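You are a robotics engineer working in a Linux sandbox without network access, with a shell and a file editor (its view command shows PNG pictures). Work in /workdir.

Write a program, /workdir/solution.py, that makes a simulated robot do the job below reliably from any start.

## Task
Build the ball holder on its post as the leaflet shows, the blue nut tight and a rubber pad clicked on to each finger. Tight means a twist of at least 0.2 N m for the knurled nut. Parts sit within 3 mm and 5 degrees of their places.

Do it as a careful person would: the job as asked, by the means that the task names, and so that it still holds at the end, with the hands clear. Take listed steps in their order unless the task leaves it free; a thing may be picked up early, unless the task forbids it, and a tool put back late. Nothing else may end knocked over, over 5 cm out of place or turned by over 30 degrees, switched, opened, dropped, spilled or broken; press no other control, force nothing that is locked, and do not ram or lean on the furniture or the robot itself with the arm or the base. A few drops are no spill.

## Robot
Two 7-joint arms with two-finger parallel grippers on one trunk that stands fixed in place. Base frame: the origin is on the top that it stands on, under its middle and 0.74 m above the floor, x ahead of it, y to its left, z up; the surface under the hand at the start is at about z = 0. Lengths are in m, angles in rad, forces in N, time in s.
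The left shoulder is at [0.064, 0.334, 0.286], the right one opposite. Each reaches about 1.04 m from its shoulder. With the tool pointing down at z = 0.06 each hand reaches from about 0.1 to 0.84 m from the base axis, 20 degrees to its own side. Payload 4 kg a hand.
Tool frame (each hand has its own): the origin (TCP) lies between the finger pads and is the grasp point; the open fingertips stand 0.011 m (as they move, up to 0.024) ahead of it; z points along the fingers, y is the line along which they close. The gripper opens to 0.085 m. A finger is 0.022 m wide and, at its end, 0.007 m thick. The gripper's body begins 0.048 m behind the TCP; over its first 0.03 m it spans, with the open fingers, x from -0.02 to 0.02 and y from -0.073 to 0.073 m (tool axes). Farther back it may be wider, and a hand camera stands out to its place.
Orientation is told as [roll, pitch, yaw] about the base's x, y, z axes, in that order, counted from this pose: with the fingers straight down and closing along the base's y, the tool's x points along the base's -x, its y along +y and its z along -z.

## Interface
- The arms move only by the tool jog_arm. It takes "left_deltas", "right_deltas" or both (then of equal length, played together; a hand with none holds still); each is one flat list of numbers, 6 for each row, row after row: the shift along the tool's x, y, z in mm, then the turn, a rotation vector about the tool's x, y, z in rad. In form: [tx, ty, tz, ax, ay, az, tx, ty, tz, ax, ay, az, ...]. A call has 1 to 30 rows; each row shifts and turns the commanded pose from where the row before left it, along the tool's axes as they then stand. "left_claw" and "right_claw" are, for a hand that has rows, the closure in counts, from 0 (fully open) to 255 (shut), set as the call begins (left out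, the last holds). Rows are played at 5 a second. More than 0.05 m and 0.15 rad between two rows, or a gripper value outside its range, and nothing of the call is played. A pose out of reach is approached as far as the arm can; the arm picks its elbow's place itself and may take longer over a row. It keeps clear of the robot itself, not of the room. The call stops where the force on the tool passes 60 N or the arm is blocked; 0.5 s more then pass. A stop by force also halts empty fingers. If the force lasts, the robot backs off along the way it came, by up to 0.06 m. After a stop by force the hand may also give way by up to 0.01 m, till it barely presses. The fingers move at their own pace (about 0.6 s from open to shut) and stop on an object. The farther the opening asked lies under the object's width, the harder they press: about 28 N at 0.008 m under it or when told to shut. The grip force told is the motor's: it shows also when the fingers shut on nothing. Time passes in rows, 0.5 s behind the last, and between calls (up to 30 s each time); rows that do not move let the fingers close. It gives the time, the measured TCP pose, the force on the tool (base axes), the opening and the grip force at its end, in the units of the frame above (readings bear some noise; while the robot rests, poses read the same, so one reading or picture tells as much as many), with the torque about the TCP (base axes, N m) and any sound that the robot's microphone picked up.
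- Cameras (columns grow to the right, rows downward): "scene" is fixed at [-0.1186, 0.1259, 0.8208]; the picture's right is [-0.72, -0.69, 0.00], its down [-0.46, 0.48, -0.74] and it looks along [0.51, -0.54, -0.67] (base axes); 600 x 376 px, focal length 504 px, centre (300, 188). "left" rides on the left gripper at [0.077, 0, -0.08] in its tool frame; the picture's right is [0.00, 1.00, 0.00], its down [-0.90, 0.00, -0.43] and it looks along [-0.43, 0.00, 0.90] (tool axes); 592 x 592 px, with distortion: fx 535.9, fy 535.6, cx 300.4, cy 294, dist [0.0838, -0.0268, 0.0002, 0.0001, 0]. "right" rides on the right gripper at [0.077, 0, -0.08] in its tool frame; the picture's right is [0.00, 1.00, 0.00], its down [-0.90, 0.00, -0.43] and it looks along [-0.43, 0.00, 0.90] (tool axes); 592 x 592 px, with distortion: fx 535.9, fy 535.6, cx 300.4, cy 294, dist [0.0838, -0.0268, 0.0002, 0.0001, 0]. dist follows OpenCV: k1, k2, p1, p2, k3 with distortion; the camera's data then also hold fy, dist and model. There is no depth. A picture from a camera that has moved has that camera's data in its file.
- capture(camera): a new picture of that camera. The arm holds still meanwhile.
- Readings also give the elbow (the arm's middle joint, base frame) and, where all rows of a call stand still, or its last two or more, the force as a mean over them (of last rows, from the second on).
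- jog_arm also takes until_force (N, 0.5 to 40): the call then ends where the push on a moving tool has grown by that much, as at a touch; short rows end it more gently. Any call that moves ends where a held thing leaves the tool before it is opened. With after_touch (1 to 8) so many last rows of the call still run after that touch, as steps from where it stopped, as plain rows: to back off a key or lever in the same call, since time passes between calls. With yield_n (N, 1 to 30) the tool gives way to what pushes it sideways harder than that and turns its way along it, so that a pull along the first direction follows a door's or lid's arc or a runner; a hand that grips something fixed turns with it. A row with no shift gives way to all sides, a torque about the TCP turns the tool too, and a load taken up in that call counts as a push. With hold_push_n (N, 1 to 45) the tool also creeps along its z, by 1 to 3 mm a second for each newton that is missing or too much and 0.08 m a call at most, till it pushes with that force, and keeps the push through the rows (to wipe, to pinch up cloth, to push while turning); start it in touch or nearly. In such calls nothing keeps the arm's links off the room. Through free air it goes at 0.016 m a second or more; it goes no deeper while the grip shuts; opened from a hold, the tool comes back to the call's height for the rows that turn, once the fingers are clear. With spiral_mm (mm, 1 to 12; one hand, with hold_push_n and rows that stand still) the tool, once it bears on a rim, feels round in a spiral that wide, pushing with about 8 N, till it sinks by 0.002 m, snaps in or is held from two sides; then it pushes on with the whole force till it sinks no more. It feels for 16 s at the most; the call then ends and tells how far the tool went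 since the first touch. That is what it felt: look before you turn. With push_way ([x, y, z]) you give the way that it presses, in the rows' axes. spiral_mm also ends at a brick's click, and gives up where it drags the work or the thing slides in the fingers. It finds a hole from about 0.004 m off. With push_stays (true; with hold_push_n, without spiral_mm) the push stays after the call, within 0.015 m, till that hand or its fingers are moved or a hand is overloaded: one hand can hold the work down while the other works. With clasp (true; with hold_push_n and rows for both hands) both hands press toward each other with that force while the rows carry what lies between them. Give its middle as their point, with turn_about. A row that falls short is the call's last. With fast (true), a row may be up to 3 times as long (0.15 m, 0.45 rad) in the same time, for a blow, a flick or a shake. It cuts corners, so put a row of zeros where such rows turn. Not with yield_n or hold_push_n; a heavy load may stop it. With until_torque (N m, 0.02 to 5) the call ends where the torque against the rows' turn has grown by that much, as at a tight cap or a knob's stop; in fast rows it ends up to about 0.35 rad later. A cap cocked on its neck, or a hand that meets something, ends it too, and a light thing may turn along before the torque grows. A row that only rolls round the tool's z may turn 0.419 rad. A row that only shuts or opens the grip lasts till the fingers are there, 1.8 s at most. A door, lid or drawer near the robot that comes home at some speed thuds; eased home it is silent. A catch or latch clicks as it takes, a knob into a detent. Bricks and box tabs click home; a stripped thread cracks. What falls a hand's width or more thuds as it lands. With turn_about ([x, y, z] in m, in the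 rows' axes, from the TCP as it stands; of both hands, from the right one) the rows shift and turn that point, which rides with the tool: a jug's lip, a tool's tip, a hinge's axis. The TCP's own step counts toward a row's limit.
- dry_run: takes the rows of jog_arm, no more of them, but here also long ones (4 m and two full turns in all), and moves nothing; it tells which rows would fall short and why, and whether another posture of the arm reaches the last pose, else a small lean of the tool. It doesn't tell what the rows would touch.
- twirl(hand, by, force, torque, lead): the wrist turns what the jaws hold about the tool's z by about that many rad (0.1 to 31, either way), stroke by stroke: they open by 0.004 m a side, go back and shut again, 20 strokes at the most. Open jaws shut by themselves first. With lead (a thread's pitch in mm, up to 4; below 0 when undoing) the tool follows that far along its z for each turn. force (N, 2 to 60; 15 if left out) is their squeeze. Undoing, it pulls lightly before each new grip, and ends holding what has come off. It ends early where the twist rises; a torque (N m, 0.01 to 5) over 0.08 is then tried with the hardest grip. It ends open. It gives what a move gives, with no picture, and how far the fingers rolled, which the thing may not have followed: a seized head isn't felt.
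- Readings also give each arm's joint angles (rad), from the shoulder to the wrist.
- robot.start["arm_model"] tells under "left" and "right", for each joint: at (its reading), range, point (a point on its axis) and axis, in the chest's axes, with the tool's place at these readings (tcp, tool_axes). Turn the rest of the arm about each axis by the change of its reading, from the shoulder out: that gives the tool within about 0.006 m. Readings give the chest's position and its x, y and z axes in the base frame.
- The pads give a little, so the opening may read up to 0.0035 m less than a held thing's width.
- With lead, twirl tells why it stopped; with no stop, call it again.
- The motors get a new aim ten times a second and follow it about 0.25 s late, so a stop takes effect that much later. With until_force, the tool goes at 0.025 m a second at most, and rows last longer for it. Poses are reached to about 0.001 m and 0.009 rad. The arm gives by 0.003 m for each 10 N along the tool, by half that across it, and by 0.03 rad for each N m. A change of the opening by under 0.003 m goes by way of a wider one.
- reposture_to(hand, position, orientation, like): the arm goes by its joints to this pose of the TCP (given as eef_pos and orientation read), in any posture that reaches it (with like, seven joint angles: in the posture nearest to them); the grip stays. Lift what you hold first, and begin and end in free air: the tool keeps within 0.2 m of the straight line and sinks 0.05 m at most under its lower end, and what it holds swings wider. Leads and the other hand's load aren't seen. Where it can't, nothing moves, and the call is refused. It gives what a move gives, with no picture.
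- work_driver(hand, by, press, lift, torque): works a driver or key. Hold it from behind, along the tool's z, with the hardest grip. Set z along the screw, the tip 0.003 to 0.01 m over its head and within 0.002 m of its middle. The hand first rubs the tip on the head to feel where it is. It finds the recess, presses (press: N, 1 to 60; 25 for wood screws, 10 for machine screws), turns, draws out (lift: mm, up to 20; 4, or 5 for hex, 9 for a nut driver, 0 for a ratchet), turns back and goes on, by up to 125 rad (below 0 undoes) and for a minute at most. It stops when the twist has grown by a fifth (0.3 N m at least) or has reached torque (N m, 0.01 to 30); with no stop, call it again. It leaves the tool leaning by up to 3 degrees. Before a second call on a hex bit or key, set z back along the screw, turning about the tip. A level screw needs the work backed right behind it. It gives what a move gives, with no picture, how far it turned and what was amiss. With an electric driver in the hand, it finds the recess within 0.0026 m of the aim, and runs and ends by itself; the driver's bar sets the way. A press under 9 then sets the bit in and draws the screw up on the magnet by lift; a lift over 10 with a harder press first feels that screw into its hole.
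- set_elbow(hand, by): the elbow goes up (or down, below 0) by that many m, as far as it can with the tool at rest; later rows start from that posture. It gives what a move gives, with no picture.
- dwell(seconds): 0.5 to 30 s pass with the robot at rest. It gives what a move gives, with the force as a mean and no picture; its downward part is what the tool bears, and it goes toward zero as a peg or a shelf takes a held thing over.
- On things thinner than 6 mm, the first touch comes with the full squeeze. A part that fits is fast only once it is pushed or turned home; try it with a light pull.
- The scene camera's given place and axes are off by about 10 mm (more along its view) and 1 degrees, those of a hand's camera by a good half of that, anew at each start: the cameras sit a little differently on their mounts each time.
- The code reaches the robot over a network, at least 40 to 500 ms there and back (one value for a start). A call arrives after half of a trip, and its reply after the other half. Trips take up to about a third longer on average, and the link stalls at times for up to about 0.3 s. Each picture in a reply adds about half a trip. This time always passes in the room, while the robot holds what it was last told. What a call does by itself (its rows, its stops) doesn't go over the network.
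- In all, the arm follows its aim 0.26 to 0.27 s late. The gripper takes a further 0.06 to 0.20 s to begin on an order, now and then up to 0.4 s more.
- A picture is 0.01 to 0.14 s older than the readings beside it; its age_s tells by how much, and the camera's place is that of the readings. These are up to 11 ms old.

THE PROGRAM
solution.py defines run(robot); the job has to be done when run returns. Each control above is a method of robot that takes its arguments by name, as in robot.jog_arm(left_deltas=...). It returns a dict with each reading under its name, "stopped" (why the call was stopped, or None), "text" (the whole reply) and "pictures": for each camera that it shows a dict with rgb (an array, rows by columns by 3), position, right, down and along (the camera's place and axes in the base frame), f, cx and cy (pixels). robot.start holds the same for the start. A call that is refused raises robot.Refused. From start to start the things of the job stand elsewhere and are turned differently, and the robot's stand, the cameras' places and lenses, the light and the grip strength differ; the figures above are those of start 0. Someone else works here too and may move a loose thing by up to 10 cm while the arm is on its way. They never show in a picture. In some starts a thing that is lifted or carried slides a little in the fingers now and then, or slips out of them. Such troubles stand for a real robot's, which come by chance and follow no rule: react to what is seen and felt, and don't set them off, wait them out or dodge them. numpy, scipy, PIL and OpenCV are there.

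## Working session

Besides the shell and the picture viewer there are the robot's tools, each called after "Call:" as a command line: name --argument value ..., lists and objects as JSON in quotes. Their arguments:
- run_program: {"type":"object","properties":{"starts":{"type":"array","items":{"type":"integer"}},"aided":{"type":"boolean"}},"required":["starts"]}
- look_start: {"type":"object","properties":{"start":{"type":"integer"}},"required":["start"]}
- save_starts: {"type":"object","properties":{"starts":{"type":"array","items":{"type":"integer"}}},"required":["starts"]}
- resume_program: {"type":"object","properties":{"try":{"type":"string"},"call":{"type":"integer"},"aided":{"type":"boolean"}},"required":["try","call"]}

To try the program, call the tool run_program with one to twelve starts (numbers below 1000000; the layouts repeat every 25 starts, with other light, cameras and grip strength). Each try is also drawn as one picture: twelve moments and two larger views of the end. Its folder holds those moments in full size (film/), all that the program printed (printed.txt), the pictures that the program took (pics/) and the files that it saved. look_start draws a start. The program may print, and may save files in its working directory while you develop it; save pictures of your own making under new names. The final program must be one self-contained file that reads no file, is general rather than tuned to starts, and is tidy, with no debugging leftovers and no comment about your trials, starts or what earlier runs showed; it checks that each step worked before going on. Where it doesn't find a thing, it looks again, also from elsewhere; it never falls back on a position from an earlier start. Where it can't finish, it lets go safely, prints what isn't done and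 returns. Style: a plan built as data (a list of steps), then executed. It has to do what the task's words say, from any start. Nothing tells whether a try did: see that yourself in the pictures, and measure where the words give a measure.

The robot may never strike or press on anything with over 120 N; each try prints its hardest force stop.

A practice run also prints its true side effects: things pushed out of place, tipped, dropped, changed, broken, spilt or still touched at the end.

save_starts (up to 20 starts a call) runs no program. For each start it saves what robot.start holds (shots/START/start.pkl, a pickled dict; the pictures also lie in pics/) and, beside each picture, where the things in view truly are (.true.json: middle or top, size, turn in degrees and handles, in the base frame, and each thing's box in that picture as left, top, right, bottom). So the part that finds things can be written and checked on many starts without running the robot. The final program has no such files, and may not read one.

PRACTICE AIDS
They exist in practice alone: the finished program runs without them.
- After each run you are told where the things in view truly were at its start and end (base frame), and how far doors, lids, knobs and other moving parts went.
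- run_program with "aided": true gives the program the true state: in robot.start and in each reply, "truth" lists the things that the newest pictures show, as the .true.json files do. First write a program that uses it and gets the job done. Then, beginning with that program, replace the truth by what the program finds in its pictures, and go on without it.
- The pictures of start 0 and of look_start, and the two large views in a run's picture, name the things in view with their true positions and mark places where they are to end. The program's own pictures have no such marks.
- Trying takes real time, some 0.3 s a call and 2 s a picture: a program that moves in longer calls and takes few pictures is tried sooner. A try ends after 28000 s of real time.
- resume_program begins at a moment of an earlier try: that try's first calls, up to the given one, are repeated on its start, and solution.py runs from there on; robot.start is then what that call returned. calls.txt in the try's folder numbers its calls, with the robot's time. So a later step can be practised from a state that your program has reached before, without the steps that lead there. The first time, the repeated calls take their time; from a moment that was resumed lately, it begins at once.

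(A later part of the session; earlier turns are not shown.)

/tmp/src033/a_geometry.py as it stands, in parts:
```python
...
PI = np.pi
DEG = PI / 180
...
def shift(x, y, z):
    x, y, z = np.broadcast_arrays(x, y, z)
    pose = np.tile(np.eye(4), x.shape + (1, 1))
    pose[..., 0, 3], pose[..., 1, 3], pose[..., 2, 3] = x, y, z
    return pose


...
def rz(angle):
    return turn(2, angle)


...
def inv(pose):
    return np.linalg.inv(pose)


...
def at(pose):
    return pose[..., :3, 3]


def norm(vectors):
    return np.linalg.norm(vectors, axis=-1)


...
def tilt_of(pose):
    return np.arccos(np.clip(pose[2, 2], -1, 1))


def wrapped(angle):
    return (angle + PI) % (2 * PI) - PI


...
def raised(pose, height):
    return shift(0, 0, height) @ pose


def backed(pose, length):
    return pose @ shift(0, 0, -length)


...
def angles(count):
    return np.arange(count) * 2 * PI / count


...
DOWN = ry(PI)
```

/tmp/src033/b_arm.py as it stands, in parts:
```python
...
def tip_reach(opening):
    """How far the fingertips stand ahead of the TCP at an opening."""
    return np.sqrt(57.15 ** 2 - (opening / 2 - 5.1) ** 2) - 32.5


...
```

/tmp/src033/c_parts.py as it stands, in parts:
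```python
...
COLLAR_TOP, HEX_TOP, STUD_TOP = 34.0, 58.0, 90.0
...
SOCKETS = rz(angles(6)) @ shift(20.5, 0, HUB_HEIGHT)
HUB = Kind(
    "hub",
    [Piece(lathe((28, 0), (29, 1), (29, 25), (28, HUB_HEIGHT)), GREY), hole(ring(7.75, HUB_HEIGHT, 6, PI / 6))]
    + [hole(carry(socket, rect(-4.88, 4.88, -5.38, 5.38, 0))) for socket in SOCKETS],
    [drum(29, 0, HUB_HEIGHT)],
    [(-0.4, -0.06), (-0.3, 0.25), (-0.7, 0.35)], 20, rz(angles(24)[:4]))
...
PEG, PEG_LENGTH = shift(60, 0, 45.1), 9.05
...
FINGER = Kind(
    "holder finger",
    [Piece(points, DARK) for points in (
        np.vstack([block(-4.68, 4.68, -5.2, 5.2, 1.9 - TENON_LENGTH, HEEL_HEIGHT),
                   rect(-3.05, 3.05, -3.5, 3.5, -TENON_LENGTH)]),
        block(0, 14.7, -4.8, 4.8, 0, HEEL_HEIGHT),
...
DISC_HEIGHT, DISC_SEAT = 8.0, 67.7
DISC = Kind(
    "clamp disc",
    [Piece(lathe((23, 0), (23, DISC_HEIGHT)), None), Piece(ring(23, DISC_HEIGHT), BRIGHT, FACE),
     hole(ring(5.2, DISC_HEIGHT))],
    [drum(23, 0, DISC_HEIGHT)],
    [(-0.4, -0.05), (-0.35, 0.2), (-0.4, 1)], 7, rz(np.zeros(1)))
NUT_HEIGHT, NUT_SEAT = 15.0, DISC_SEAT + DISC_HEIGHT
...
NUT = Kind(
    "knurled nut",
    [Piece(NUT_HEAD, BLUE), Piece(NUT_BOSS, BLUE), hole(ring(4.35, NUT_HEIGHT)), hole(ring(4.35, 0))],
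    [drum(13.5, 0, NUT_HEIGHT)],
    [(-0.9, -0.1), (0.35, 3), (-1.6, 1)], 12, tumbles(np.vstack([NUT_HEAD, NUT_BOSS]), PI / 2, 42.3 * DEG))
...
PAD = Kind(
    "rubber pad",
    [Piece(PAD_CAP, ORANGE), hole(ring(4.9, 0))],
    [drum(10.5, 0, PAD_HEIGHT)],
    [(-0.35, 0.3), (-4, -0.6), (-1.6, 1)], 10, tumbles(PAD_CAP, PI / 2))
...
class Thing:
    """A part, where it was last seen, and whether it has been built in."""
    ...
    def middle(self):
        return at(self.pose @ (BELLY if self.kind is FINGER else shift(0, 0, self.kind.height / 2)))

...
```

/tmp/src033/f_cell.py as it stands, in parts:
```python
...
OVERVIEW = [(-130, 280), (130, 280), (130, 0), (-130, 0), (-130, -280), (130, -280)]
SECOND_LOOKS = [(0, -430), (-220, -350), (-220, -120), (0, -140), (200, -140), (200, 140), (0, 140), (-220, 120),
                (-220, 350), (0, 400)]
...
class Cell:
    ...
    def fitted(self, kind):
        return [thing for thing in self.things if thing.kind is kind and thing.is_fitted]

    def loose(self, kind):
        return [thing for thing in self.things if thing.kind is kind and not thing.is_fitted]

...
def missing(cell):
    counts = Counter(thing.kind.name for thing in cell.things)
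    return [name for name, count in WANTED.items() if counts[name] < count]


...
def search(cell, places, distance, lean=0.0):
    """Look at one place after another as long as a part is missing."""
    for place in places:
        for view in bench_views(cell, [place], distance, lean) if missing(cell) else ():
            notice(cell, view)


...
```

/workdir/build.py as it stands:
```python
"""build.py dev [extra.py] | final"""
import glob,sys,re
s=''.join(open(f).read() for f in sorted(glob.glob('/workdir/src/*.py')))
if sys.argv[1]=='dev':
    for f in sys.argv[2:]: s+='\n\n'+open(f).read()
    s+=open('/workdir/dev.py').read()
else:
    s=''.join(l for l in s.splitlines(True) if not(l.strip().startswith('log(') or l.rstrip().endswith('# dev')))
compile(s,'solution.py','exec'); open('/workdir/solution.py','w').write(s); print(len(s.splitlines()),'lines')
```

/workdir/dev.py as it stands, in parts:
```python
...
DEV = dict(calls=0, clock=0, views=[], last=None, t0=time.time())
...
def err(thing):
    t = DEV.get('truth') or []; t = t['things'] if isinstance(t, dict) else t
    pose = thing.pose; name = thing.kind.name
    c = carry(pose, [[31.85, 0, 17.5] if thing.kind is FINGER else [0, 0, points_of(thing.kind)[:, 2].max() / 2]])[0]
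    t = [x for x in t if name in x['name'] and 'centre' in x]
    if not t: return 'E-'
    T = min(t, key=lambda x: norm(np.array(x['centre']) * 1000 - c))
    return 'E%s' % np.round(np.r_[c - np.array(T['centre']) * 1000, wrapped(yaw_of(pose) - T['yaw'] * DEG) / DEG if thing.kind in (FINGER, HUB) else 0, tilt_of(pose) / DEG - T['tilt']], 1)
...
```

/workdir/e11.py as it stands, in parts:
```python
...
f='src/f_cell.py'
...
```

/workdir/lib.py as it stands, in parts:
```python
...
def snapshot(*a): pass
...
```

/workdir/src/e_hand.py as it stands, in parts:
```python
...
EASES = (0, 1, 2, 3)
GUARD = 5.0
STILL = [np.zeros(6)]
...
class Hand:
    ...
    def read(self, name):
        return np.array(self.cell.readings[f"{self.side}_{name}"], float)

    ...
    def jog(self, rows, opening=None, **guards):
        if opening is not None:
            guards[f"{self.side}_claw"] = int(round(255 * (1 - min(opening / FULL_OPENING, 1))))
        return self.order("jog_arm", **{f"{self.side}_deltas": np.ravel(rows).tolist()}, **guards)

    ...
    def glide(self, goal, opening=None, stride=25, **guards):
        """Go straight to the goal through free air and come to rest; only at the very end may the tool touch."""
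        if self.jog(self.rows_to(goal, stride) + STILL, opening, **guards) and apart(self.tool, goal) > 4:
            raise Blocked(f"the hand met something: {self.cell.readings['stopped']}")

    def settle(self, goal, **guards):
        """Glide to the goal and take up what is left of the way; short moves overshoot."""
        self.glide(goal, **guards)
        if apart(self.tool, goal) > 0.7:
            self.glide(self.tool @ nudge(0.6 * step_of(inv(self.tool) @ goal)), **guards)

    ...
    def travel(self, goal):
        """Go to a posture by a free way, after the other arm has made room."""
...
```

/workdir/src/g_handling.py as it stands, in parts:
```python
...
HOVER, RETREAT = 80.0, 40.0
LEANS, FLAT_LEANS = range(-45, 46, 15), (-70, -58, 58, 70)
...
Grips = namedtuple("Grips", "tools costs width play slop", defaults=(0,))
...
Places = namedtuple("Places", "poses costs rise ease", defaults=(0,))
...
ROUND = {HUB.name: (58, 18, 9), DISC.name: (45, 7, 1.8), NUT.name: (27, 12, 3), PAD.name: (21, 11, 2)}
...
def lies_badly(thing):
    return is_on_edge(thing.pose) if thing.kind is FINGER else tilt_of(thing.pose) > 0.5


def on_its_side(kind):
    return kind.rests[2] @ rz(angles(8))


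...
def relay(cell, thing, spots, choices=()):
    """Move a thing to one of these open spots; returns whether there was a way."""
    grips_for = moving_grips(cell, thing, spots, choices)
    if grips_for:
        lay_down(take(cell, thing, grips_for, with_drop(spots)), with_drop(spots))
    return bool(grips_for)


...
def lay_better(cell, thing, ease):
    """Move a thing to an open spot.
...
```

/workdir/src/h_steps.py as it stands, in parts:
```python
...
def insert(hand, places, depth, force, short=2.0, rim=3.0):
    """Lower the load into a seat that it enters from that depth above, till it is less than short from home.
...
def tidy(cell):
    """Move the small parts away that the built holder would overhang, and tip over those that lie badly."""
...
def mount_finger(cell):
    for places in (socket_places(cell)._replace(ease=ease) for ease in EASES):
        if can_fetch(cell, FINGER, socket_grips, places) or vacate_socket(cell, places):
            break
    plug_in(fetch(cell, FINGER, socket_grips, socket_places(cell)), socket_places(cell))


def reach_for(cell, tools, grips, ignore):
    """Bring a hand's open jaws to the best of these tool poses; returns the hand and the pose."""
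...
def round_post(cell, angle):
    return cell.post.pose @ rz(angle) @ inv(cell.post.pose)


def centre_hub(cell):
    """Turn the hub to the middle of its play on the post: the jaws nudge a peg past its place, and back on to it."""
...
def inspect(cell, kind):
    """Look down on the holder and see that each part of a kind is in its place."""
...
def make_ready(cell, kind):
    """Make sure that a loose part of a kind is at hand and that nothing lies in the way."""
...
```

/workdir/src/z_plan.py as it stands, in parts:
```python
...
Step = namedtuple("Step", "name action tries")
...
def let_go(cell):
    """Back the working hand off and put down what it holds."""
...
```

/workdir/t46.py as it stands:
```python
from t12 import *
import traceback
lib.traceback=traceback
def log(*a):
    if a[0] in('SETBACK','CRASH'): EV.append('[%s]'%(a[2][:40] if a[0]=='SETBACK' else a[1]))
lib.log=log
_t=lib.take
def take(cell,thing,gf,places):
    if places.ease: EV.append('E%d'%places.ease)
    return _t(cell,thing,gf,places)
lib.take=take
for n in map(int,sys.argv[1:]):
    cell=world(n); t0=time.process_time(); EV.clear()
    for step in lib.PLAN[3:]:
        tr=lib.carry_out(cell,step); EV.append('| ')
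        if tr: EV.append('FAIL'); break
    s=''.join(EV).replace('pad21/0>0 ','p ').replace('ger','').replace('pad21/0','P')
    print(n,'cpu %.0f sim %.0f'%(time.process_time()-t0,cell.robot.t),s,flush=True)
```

```bash
cd /workdir && cat > x7.py <<'E'
RNG = np.random.default_rng()
def phantoms(cell):
    P, out = cell.post.pose, []
    def add(kind, pose): out.append(Thing(kind._replace(name='ph'), pose, True))
    hub = P @ shift(0, 0, COLLAR_TOP) @ rz(PI / 6); add(HUB, hub)
    for i, s in enumerate(hub @ SOCKETS):
        add(FINGER, s)
        if i: add(PAD, shift(*at(s @ PEG)))
    add(DISC, raised(P, DISC_SEAT)); add(NUT, raised(P, NUT_SEAT))
    return out
def awkward(kind, mode, cell):
    cell.things = [t for t in cell.things if t.kind.name != 'ph']
    make_ready(cell, kind)
    post = at(cell.post.pose)
    for _ in range(30):
        thing = RNG.choice(cell.loose(kind))
        if mode == 'column':
            a = RNG.uniform(-0.4, 0.8); r = 49 + ROUND[kind.name][0] / 2; x, y = 60 + r * np.cos(a), -330 + r * np.sin(a); z = 0
        else:
            a = RNG.uniform(-PI, PI); r = RNG.uniform(36, 80); x, y = post[:2] + r * np.array([np.cos(a), np.sin(a)])
            m = max(abs(x - post[0]), abs(y - post[1])); z = 8 * (m < 50)
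            if 40 < m < 64: continue
        lying = (rz(angles(8))[:, None] @ (on_its_side(kind)[:1] if mode == 'side' else np.eye(4)[None])).reshape(-1, 4, 4)
        lying = shift(x, y, z) @ shift(*(-at(lying @ shift(0, 0, 8)) * [1, 1, 0]).T) @ lying
        spots = Places(lying, RNG.uniform(0, 3, len(lying)), 40, 2)
        if relay(cell, thing, spots): break
    else:
        log('TRIAL none'); return
    log('TRIAL', kind.name, mode, np.array([x, y, z]), r)
    cell.things = [t for t in cell.things if t.kind is not kind or norm(t.middle[:2] - [x, y]) > 45] + phantoms(cell)
    cell.active.travel(cell.active.rest)
    for attempt in range(4):
        try:
            if attempt: let_go(cell)
            search(cell, OVERVIEW, 420); search(cell, SECOND_LOOKS, 380, 0.25)
            near = [t for t in cell.loose(kind) if norm(t.middle[:2] - [x, y]) < 60]
            log('FOUND', [(t.middle, tilt_of(t.pose), err(t)) for t in near]); snapshot(cell, 'found')
            for t in cell.loose(kind): t.times_moved = 0
            if mode == 'column' and near: any(lay_better(cell, near[0], ease) for ease in EASES)
            tidy(cell); break
        except Setback as s: log('SETBACK inner', repr(s))
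    log('RESULT', missing(cell), [(t.middle.round(), round(tilt_of(t.pose), 1)) for t in cell.loose(kind) if lies_badly(t) or norm(t.middle[:2] - [x, y]) < 45])
def two_fingers(cell):
    while len(cell.fitted(FINGER)) < 3:
        make_ready(cell, FINGER); mount_finger(cell)
def hub_truth():
    t = DEV['truth']; t = t['things'] if isinstance(t, dict) else t
    return [round(float(wrapped(6 * x['yaw'] * DEG - PI) / 6 / DEG), 1) for x in t if 'hub' in x['name'] or ('holder finger' in x['name'] and x['centre'][2] > 0.07)]
def centring(sign, cell):
    fingers = cell.fitted(FINGER); pegs = np.array([f.pose @ PEG for f in fingers])
    x, y, _ = at(inv(cell.post.pose) @ pegs).T
    now = np.mean(wrapped(6 * np.arctan2(y, x) - PI)) / 6
    grips = Grips(shift(0, 0, 2.5) @ rz(angles(2)) @ DOWN @ shift(0, 0, -tip_reach(8)), np.zeros(2), 8, 17)
    hand, tool = reach_for(cell, round_post(cell, -now) @ (pegs[:, None] @ grips.tools).reshape(-1, 4, 4), grips, fingers)
    for past in (sign * 5.0 * DEG, sign * 2.3 * DEG):
        hand.settle(round_post(cell, past) @ tool, until_force=GUARD); hand.jog(STILL, 0); log('push', past / DEG, hand.read('wrist_force')); hand.jog(STILL, 40)
    hand.glide(backed(hand.tool, RETREAT), until_force=GUARD)
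    for t in fingers: t.pose = round_post(cell, sign * 2 * DEG - now) @ t.pose
    inspect(cell, FINGER); log('BEFORE', hub_truth())
    centre_hub(cell); inspect(cell, FINGER); log('AFTER', hub_truth())
import os
if int(os.getcwd().split('start')[-1]) >= 150:
    PLAN = PLAN[:5] + [Step('f', two_fingers, 6)] + [Step('c', partial(centring, s), 2) for s in (1, -1, 1, -1)]
else:
    PLAN = PLAN[:4] + [Step('a', partial(awkward, k, m), 2) for k, m in ((PAD, 'side'), (PAD, 'column'), (PAD, 'up'), (NUT, 'side'), (PAD, 'side'))]
E
python build.py dev x7.py && timeout 500 python t46.py 0 2>&1 | tail -4
```

```text
2221 lines
0 cpu 87 sim 602 r:20/6r:20/2r:Pr:pad21/15| r:hub58/45r:hub58/0>0 | r:20/18>82 r:20/9>85 r:20/38>69 r:20/24>77 r:10/1>0 r:20/23>78 r:10/1>0 r:20/20r:20/24>77 | r:isc45/0>0 | r:nut27/0>0 tw tw tw | | r:p r:p r:p r:p r:pad21/14r:p r:pad21/29r:p | | 
```

Call:
run_program --starts '[121,103,100,106,155,151]' --aided true

```text
start 121: the program ran to its end; ended at 752 s after 338 calls; force stops 0; side effects: none; picture: runs/034_start121/film.png
truly, at the start (base frame, m): holder hub middle [0.397, 0.194, 0.013], turned -146.0 degrees; holder finger middle [0.412, 0.102, 0.009], turned 175.0 degrees; holder finger middle [0.149, 0.142, 0.01], turned 163.0 degrees; holder finger middle [0.3, 0.063, 0.01], turned -79.0 degrees; holder finger middle [0.114, -0.076, 0.009], turned -111.0 degrees; holder finger middle [0.373, -0.193, 0.01], turned 109.0 degrees; holder finger middle [0.206, -0.107, 0.009], turned 51.0 degrees; clamp disc middle [0.023, 0.145, 0.004], turned 111.0 degrees; knurled nut middle [0.214, -0.291, 0.008], turned -100.0 degrees; rubber pad middle [0.091, 0.011, 0.009], turned -156.0 degrees; rubber pad middle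 [0.148, 0.225, 0.009], turned -138.0 degrees; rubber pad middle [0.372, 0.006, 0.009], turned 35.0 degrees; rubber pad middle [0.14, -0.23, 0.009], turned -61.0 degrees; rubber pad middle [0.385, -0.238, 0.009], turned -43.0 degrees; rubber pad middle [0.375, -0.057, 0.009], turned 166.0 degrees; leaflet middle [0.554, -0.007, 0.133], turned -91.0 degrees
truly, at the end (base frame, m): holder hub middle [0.397, 0.194, 0.013], turned -146.0 degrees; holder finger middle [0.412, 0.102, 0.009], turned 175.0 degrees; holder finger middle [0.149, 0.142, 0.01], turned 163.0 degrees; holder finger middle [0.114, -0.076, 0.009], turned -111.0 degrees; holder finger middle [0.373, -0.193, 0.01], turned 109.0 degrees; holder finger middle [0.18, -0.163, 0.01], turned 32.0 degrees; clamp disc middle [0.023, 0.145, 0.004], turned 111.0 degrees; knurled nut middle [0.214, -0.291, 0.008], turned -100.0 degrees; rubber pad middle [0.365, 0.08, 0.009], turned -28.0 degrees; rubber pad middle [0.148, 0.225, 0.009], turned -138.0 degrees; rubber pad middle [0.19, 0.057, 0.018], turned -160.0 degrees; rubber pad middle [0.14, -0.23, 0.009], turned -61.0 degrees; rubber pad middle [0.385, -0.238, 0.009], turned -43.0 degrees; rubber pad middle [0.375, -0.057, 0.009], turned 166.0 degrees; finger stand middle [0.29, 0.235, 0.011], turned -90.0 degrees; leaflet middle [0.554, -0.007, 0.133], turned -91.0 degrees
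The ball holder is built.
t 752.3 cpu 357 calls 338

start 103: the program ran to its end; ended at 591 s after 285 calls; force stops 0; side effects: none; picture: runs/034_start103/film.png
truly, at the start (base frame, m): holder hub middle [0.123, -0.054, 0.013], turned 10.0 degrees; holder finger middle [0.297, 0.382, 0.009], turned -106.0 degrees; holder finger middle [0.384, 0.019, 0.011], turned -11.0 degrees; holder finger middle [0.478, 0.017, 0.01], turned 163.0 degrees; holder finger middle [0.174, -0.194, 0.01], turned 2.0 degrees; holder finger middle [0.229, 0.043, 0.009], turned -59.0 degrees; holder finger middle [0.331, -0.225, 0.01], turned 155.0 degrees; clamp disc middle [0.152, -0.341, 0.004], turned -44.0 degrees; knurled nut middle [0.182, 0.145, 0.008], turned 119.0 degrees; rubber pad middle [0.323, 0.13, 0.009], turned -88.0 degrees; rubber pad middle [0.232, 0.221, 0.009], turned 88.0 degrees; rubber pad middle [0.573, 0.219, 0.009], turned 10.0 degrees; rubber pad middle [0.222, -0.364, 0.009], turned -147.0 degrees; rubber pad middle [0.256, -0.076, 0.009], turned -150.0 degrees; rubber pad middle [0.516, -0.247, 0.009], turned 147.0 degrees; leaflet middle [0.654, -0.05, 0.133], turned -92.0 degrees
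truly, at the end (base frame, m): holder hub middle [0.123, -0.054, 0.013], turned 10.0 degrees; holder finger middle [0.297, 0.382, 0.009], turned -106.0 degrees; holder finger middle [0.464, -0.097, 0.009], turned -12.0 degrees; holder finger middle [0.478, 0.017, 0.01], turned 163.0 degrees; holder finger middle [0.174, -0.194, 0.01], turned 2.0 degrees; holder finger middle [0.198, -0.098, 0.009], turned -100.0 degrees; holder finger middle [0.331, -0.225, 0.01], turned 155.0 degrees; clamp disc middle [0.152, -0.341, 0.004], turned -44.0 degrees; knurled nut middle [0.161, 0.14, 0.008], turned 116.0 degrees; rubber pad middle [0.495, 0.139, 0.009], turned -93.0 degrees; rubber pad middle [0.256, 0.29, 0.009], turned -144.0 degrees; rubber pad middle [0.573, 0.219, 0.009], turned 10.0 degrees; rubber pad middle [0.222, -0.364, 0.009], turned -147.0 degrees; rubber pad middle [0.255, -0.16, 0.009], turned -159.0 degrees; rubber pad middle [0.254, 0.201, 0.009], turned -86.0 degrees; air coupling middle [0.37, 0.52, 0.024], turned -90.0 degrees
Stopped, as no way to reach it. Not done: a; a.
t 591.2 cpu 268 calls 285

start 100: the program ran to its end; ended at 742 s after 347 calls; force stops 0; side effects: none; picture: runs/034_start100/film.png
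truly, at the start (base frame, m): holder hub middle [0.174, -0.354, 0.013], turned 81.0 degrees; holder finger middle [0.511, -0.324, 0.01], turned 99.0 degrees; holder finger middle [0.356, -0.177, 0.03], turned 29.0 degrees; holder finger middle [0.491, -0.493, 0.01], turned -99.0 degrees; holder finger middle [0.061, -0.636, 0.009], turned 33.0 degrees; holder finger middle [0.259, -0.62, 0.009], turned 75.0 degrees; holder finger middle [0.556, -0.764, 0.009], turned 156.0 degrees; clamp disc middle [0.124, -0.787, 0.004], turned 130.0 degrees; knurled nut middle [0.282, -0.821, 0.008], turned 20.0 degrees; rubber pad middle [0.248, -0.228, 0.009], turned 142.0 degrees; rubber pad middle [0.374, -0.553, 0.009], turned -4.0 degrees; rubber pad middle [0.19, -0.521, 0.009], turned 69.0 degrees; rubber pad middle [0.163, -0.689, 0.009], turned 16.0 degrees; rubber pad middle [0.5, -0.666, 0.009], turned -157.0 degrees; rubber pad middle [0.352, -0.834, 0.009], turned 12.0 degrees; parts bin middle [0.642, 0.015, 0.063], turned -92.0 degrees
truly, at the end (base frame, m): holder hub middle [0.174, -0.354, 0.013], turned 81.0 degrees; holder finger middle [0.511, -0.324, 0.01], turned 99.0 degrees; holder finger middle [0.251, -0.134, 0.011], turned 60.0 degrees; holder finger middle [0.491, -0.493, 0.01], turned -99.0 degrees; holder finger middle [0.061, -0.636, 0.009], turned 33.0 degrees; holder finger middle [0.252, -0.633, 0.009], turned 78.0 degrees; holder finger middle [0.556, -0.764, 0.009], turned 156.0 degrees; clamp disc middle [0.124, -0.787, 0.004], turned 130.0 degrees; knurled nut middle [0.222, -0.81, 0.008], turned 37.0 degrees; rubber pad middle [0.248, -0.228, 0.009], turned 142.0 degrees; rubber pad middle [0.285, -0.721, 0.009], turned -9.0 degrees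; rubber pad middle [0.124, -0.512, 0.009], turned -1.0 degrees; rubber pad middle [0.255, -0.3, 0.009], turned 62.0 degrees; rubber pad middle [0.5, -0.666, 0.009], turned -157.0 degrees; rubber pad middle [0.435, -0.33, 0.009], turned 55.0 degrees; leaflet middle [0.649, 0.34, 0.133], turned -90.0 degrees
Stopped, as no way to reach it. Not done: a; a.
t 741.8 cpu 285 calls 347

start 106: the program ran to its end; ended at 935 s after 413 calls; force stops 0; side effects: none; picture: runs/034_start106/film.png
truly, at the start (base frame, m): holder hub middle [0.287, 0.218, 0.013], turned 146.0 degrees; holder finger middle [0.178, 0.143, 0.009], turned -56.0 degrees; holder finger middle [0.458, -0.099, 0.01], turned 155.0 degrees; holder finger middle [0.169, -0.064, 0.01], turned -162.0 degrees; holder finger middle [0.266, -0.423, 0.01], turned -113.0 degrees; holder finger middle [0.307, -0.2, 0.009], turned -25.0 degrees; holder finger middle [0.183, -0.142, 0.011], turned -92.0 degrees; clamp disc middle [0.157, -0.023, 0.004], turned -111.0 degrees; knurled nut middle [0.362, -0.041, 0.008], turned 9.0 degrees; rubber pad middle [0.192, -0.23, 0.009], turned -85.0 degrees; rubber pad middle [0.37, -0.122, 0.009], turned 32.0 degrees; rubber pad middle [0.263, -0.036, 0.009], turned -22.0 degrees; rubber pad middle [0.382, -0.221, 0.009], turned -96.0 degrees; rubber pad middle [0.143, -0.247, 0.009], turned -58.0 degrees; rubber pad middle [0.249, -0.224, 0.009], turned 37.0 degrees; finger stand middle [0.308, -0.324, 0.011], turned -89.0 degrees
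truly, at the end (base frame, m): holder finger middle [0.178, 0.143, 0.009], turned -56.0 degrees; holder finger middle [0.458, -0.099, 0.01], turned 155.0 degrees; holder finger middle [0.237, 0.051, 0.009], turned -145.0 degrees; holder finger middle [0.266, -0.423, 0.01], turned -113.0 degrees; holder finger middle [0.445, -0.278, 0.009], turned -78.0 degrees; holder finger middle [0.358, -0.49, 0.009], turned -146.0 degrees; clamp disc middle [0.157, -0.023, 0.004], turned -111.0 degrees; knurled nut middle [0.442, 0.019, 0.008], turned 12.0 degrees; rubber pad middle [0.204, -0.279, 0.009], turned -79.0 degrees; rubber pad middle [0.444, -0.191, 0.009], turned 26.0 degrees; rubber pad middle [0.235, 0.11, 0.009], turned -26.0 degrees; rubber pad middle [0.386, -0.31, 0.009], turned -133.0 degrees; rubber pad middle [0.143, -0.247, 0.009], turned -58.0 degrees; rubber pad middle [0.415, -0.369, 0.009], turned -10.0 degrees; air coupling middle [0.32, 0.37, 0.024], turned -90.0 degrees; parts bin middle [0.592, 0.365, 0.063], turned -92.0 degrees
Stopped, as no way to reach it. Not done: a; a.
t 934.9 cpu 433 calls 413

start 155: the program ran to its end; ended at 689 s after 405 calls; force stops 0; side effects: none; picture: runs/034_start155/film.png
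truly, at the start (base frame, m): holder hub middle [0.083, 0.098, 0.013], turned -97.0 degrees; holder finger middle [0.451, 0.044, 0.009], turned 64.0 degrees; holder finger middle [0.254, 0.041, 0.012], turned 168.0 degrees; holder finger middle [0.185, 0.133, 0.01], turned 113.0 degrees; holder finger middle [0.341, -0.345, 0.009], turned 139.0 degrees; holder finger middle [0.22, -0.031, 0.009], turned 165.0 degrees; holder finger middle [0.516, -0.337, 0.009], turned -157.0 degrees; clamp disc middle [0.113, -0.032, 0.004], turned -64.0 degrees; knurled nut middle [0.421, 0.073, 0.008], turned 73.0 degrees; rubber pad middle [0.252, 0.226, 0.009], turned 23.0 degrees; rubber pad middle [0.277, 0.13, 0.009], turned -156.0 degrees; rubber pad middle [0.466, -0.082, 0.009], turned 68.0 degrees; rubber pad middle [0.379, -0.076, 0.009], turned -78.0 degrees; rubber pad middle [0.212, -0.111, 0.009], turned 29.0 degrees; finger stand middle [0.39, -0.195, 0.011], turned -90.0 degrees; leaflet middle [0.655, 0.01, 0.133], turned -89.0 degrees
truly, at the end (base frame, m): holder hub middle [0.315, 0.02, 0.047], turned -149.0 degrees; holder finger middle [0.269, -0.007, 0.078], turned -149.0 degrees; holder finger middle [0.314, 0.073, 0.078], turned 91.0 degrees; holder finger middle [0.185, 0.133, 0.01], turned 113.0 degrees; holder finger middle [0.341, -0.345, 0.009], turned 139.0 degrees; holder finger middle [0.36, 0.047, 0.078], turned 31.0 degrees; holder finger middle [0.516, -0.337, 0.009], turned -157.0 degrees; clamp disc middle [0.113, -0.032, 0.004], turned -64.0 degrees; rubber pad middle [0.252, 0.226, 0.009], turned 23.0 degrees; rubber pad middle [0.255, 0.169, 0.009], turned -166.0 degrees; rubber pad middle [0.466, -0.082, 0.009], turned 68.0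 degrees; rubber pad middle [0.495, -0.01, 0.009], turned -56.0 degrees; rubber pad middle [0.212, -0.111, 0.009], turned 29.0 degrees; finger stand middle [0.39, -0.195, 0.011], turned -90.0 degrees; finger stand middle [0.39, 0.235, 0.011], turned -90.0 degrees; leaflet middle [0.655, 0.01, 0.133], turned -89.0 degrees
The ball holder is built.
t 688.0 cpu 61 calls 404

start 151: the program ran to its end; ended at 583 s after 349 calls; force stops 0; side effects: none; picture: runs/034_start151/film.png
truly, at the start (base frame, m): holder hub middle [0.288, 0.136, 0.013], turned -113.0 degrees; holder finger middle [0.106, 0.115, 0.009], turned 87.0 degrees; holder finger middle [0.349, 0.38, 0.01], turned 129.0 degrees; holder finger middle [0.131, -0.011, 0.01], turned -128.0 degrees; holder finger middle [0.488, 0.079, 0.009], turned -147.0 degrees; holder finger middle [0.236, 0.026, 0.011], turned 171.0 degrees; holder finger middle [0.489, -0.198, 0.009], turned -85.0 degrees; clamp disc middle [0.164, -0.194, 0.004], turned -160.0 degrees; knurled nut middle [0.254, -0.117, 0.008], turned -87.0 degrees; rubber pad middle [0.113, 0.268, 0.009], turned -131.0 degrees; rubber pad middle [0.218, 0.198, 0.009], turned 87.0 degrees; rubber pad middle [0.261, 0.22, 0.009], turned 64.0 degrees; rubber pad middle [0.31, -0.284, 0.009], turned -10.0 degrees; rubber pad middle [0.364, -0.314, 0.009], turned -170.0 degrees; rubber pad middle [0.444, -0.03, 0.009], turned 128.0 degrees; finger stand middle [0.39, 0.235, 0.011], turned -90.0 degrees
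truly, at the end (base frame, m): holder hub middle [0.315, 0.02, 0.047], turned -149.0 degrees; holder finger middle [0.27, -0.008, 0.078], turned -149.0 degrees; holder finger middle [0.349, 0.38, 0.01], turned 129.0 degrees; holder finger middle [0.131, -0.011, 0.01], turned -128.0 degrees; holder finger middle [0.36, 0.047, 0.078], turned 31.0 degrees; holder finger middle [0.269, 0.046, 0.078], turned 151.0 degrees; holder finger middle [0.489, -0.198, 0.009], turned -85.0 degrees; clamp disc middle [0.164, -0.194, 0.004], turned -160.0 degrees; knurled nut middle [0.254, -0.117, 0.008], turned -87.0 degrees; rubber pad middle [0.113, 0.268, 0.009], turned -131.0 degrees; rubber pad middle [0.218, 0.198, 0.009], turned 87.0 degrees; rubber pad middle [0.261, 0.22, 0.009], turned 64.0 degrees; rubber pad middle [0.31, -0.284, 0.009], turned -10.0 degrees; rubber pad middle [0.364, -0.314, 0.009], turned -170.0 degrees; rubber pad middle [0.465, -0.04, 0.009], turned 118.0 degrees; finger stand middle [0.39, -0.195, 0.011], turned -90.0 degrees
The ball holder is built.
t 582.8 cpu 58 calls 349
```

```bash
cd /workdir
for s in 155 151; do echo == $s; grep "BEFORE\|AFTER\|centre \|nudge\|SETBACK" runs/034_start$s/log.txt | cut -c1-120; done
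```

```text
== 155
[278 526] BEFORE (3.00, 3.00, 3.00, 3.00)
[278 526] centre -2.82
[285 538] nudge [-0.42 -0.03 -0.16] 8.00 [ 0.4  0.  -0.5]
[289 542] nudge [ 0.66  0.1  -0.36] 7.80 [-0.6  0.   0.3]
[297 550] AFTER (-1.00, -1.00, -1.00, -1.00)
[315 573] BEFORE (-3.00, -3.00, -3.00, -3.00)
[315 573] centre 2.84
[321 584] nudge [-0.14 -0.76 -0.26] 8.30 [-0.7 -0.3 -0.2]
[325 588] nudge [-0.25  0.28  0.54] 8.20 [ 0.3 -0.3  0.1]
[333 596] AFTER (1.00, 1.00, 1.00, 1.00)
[350 618] BEFORE (3.00, 3.00, 3.00, 3.00)
[350 618] centre -2.50
[356 629] nudge [ 0.25 -0.51  0.04] 8.00 [0.3 1.2 0.4]
[360 634] nudge [-0.57 -0.22 -0.26] 7.70 [ 0.5  0.  -0.5]
[368 641] AFTER (-1.00, -1.00, -1.00, -1.00)
[386 665] BEFORE (-3.00, -3.00, -3.00, -3.00)
[386 665] centre 2.60
[392 676] nudge [-0.75  0.03 -0.16] 8.10 [ 0.1 -0.4 -0.4]
[396 681] nudge [-0.39 -0.04  0.04] 8.20 [ 0.9 -0.6 -1. ]
[404 688] AFTER (1.00, 1.00, 1.00, 1.00)
== 151
[222 432] BEFORE (3.00, 3.00, 3.00, 3.00)
[222 432] centre -3.03
[228 442] nudge [-0.22  0.21 -0.16] 8.00 [-0.1  0.2  0.6]
[232 446] nudge [ 0.62 -0.05 -0.16] 8.10 [-1.2 -0.3 -0.1]
[240 453] AFTER (-1.00, -1.00, -1.00, -1.00)
[258 475] BEFORE (-3.00, -3.00, -3.00, -3.00)
[258 475] centre 2.75
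[264 484] nudge [ 0.23 -0.9  -0.16] 7.80 [ 1.1 -0.5 -0.1]
[268 489] nudge [ 0.2  -0.23 -0.46] 8.10 [0.3 0.6 0.4]
[276 496] AFTER (2.00, 2.00, 2.00, 2.00)
[294 518] BEFORE (2.00, 2.00, 2.00, 2.00)
[294 518] centre -2.30
[301 528] nudge [ 0.36 -0.89 -0.36] 8.10 [ 0.2 -0.2  0.6]
[305 533] nudge [-0.03  0.08 -0.26] 8.10 [ 0.1 -0.9 -0.4]
[313 540] AFTER (-1.00, -1.00, -1.00, -1.00)
[331 562] BEFORE (-3.00, -3.00, -3.00, -3.00)
[331 562] centre 2.41
[338 572] nudge [-0.37 -0.18  0.14] 8.30 [-1.2 -0.1 -0.1]
[341 576] nudge [ 0.07  0.04 -0.86] 7.70 [ 0.1 -0.1  0.5]
[349 583] AFTER (1.00, 1.00, 1.00, 1.00)
```

```bash
cd /workdir && for s in 121 103 100 106; do echo == $s; sed -n '/clear the space/,$p' runs/034_start$s/log.txt | grep "TRIAL\|FOUND\|RESULT\|SETBACK\|CRASH" | sed 's/  */ /g' | cut -c1-150; done
```

```text
== 121
[140 272] TRIAL rubber pad side [242.15 87.5 0. ] 72.80
[150 288] FOUND (([240.23 86.45 10.4 ], 1.57, E[-0.2 0.1 0.4 0. 0. ]))
[170 329] RESULT () ()
[170 329] TRIAL none
[189 389] TRIAL rubber pad up [242.11 59.37 8. ] 47.83
[230 463] FOUND (([242.3 59.25 13. ], 0.00, E[ 0.3 0.2 -0.3 0. 0. ]))
[250 498] RESULT () ()
[250 498] TRIAL none
[276 583] TRIAL rubber pad side [175.74 50.42 8. ] 49.70
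[282 602] FOUND (([188.68 56.25 13. ], 0.00, E[ -1.3 -0.7 -1.3 0. -105. ]))
[288 633] SETBACK inner Setback('the rubber pad is not where it was')
[305 667] FOUND (([190.35 58.26 13. ], 0.00, E[ 0.3 1.3 -1.3 0. -105. ]))
[308 683] SETBACK inner Setback('the rubber pad is not where it was')
[323 709] FOUND (([190.64 58.51 13. ], 0.00, E[ 0.6 1.5 -1.3 0. -105. ]))
[327 721] SETBACK inner Setback('the rubber pad is not where it was')
[332 729] FOUND (([188.66 56.25 13. ], 0.00, E[ -1.3 -0.7 -1.3 0. -105. ]))
[338 752] SETBACK inner Setback('the rubber pad is not where it was')
[338 752] RESULT (rubber pad) ()
== 103
[163 306] TRIAL rubber pad side [384.54 47.52 0. ] 74.94
[174 330] FOUND (([381.32 47.93 10.4 ], 1.57, E[-1. 0. 0.4 0. 0. ]))
[194 369] RESULT () ()
[194 369] TRIAL none
[214 430] TRIAL rubber pad up [314.85 95.65 0. ] 75.97
[221 456] FOUND (([315.76 94.68 5. ], 0.00, E[ 0.8 -0.3 -0.3 0. 0. ]))
[242 496] RESULT () ()
[254 530] SETBACK a OutOfReach('no way to reach it')
[273 569] SETBACK a OutOfReach('no way to reach it')
== 100
[126 222] SETBACK a Dropped('the part left the fingers')
[150 289] TRIAL rubber pad side [ 307.63 -443.94 8. ] 36.89
[166 324] FOUND (([ 305.22 -437.07 13. ], 0.00, E[ 0.2 -0.1 -1.3 0. -105. ]))
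[170 334] SETBACK inner Setback('the rubber pad is not where it was')
[184 360] FOUND (([ 304.88 -437.14 13. ], 0.00, E[ -0.1 -0.1 -1.3 0. -105. ]))
[188 371] SETBACK inner Setback('the rubber pad is not where it was')
[202 394] FOUND (([ 305.11 -437.14 13. ], 0.00, E[ 0.1 -0.1 -1.3 0. -105. ]))
[206 404] SETBACK inner Setback('the rubber pad is not where it was')
[220 428] FOUND (([ 305.17 -437.29 13. ], 0.00, E[ 0.2 -0.3 -1.3 0. -105. ]))
[224 439] SETBACK inner Setback('the rubber pad is not where it was')
[224 439] RESULT (rubber pad) ()
[224 439] TRIAL none
[245 504] TRIAL rubber pad up [ 269.23 -414.98 0. ] 79.58
[260 536] FOUND (([ 270.11 -416.61 5. ], 0.00, E[ 0.1 -0.6 -0.3 0. 0. ]), ([ 305.18 -437.28 13. ], 0.00, E[ 0.2 -0.3 -1.3 0. -105. ]))
[281 572] RESULT (rubber pad) ()
[294 615] SETBACK a Dropped('the part left the fingers')
[337 713] SETBACK a OutOfReach('no way to reach it')
== 106
[242 492] TRIAL rubber pad side [ 298.08 -157.91 8. ] 43.31
[252 512] FOUND (([ 326.24 -140.09 5. ], 0.00, E[ 0.2 0.9 -1.3 0. -90. ]))
[255 520] SETBACK inner Setback('the rubber pad lies another way up than it seemed')
[257 524] FOUND (([ 329.21 -138.52 10.4 ], 1.57, E[0.3 0.2 0.4 0. 0. ]))
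[300 636] RESULT (finger stand, hub) ()
[300 636] TRIAL none
[320 699] TRIAL rubber pad up [ 302.94 -125.92 8. ] 38.17
[333 730] FOUND (([ 302.79 -125.94 13. ], 0.00, E[-0.2 0.1 -0.3 0. 0. ]))
[337 745] SETBACK inner Setback('the rubber pad is not where it was')
[348 764] FOUND (([ 302.26 -126.3 13. ], 0.00, E[-0.7 -0.3 -0.3 0. 0. ]))
[370 811] RESULT () ()
[382 854] SETBACK a OutOfReach('no way to reach it')
[402 910] SETBACK a OutOfReach('no way to reach it')
```

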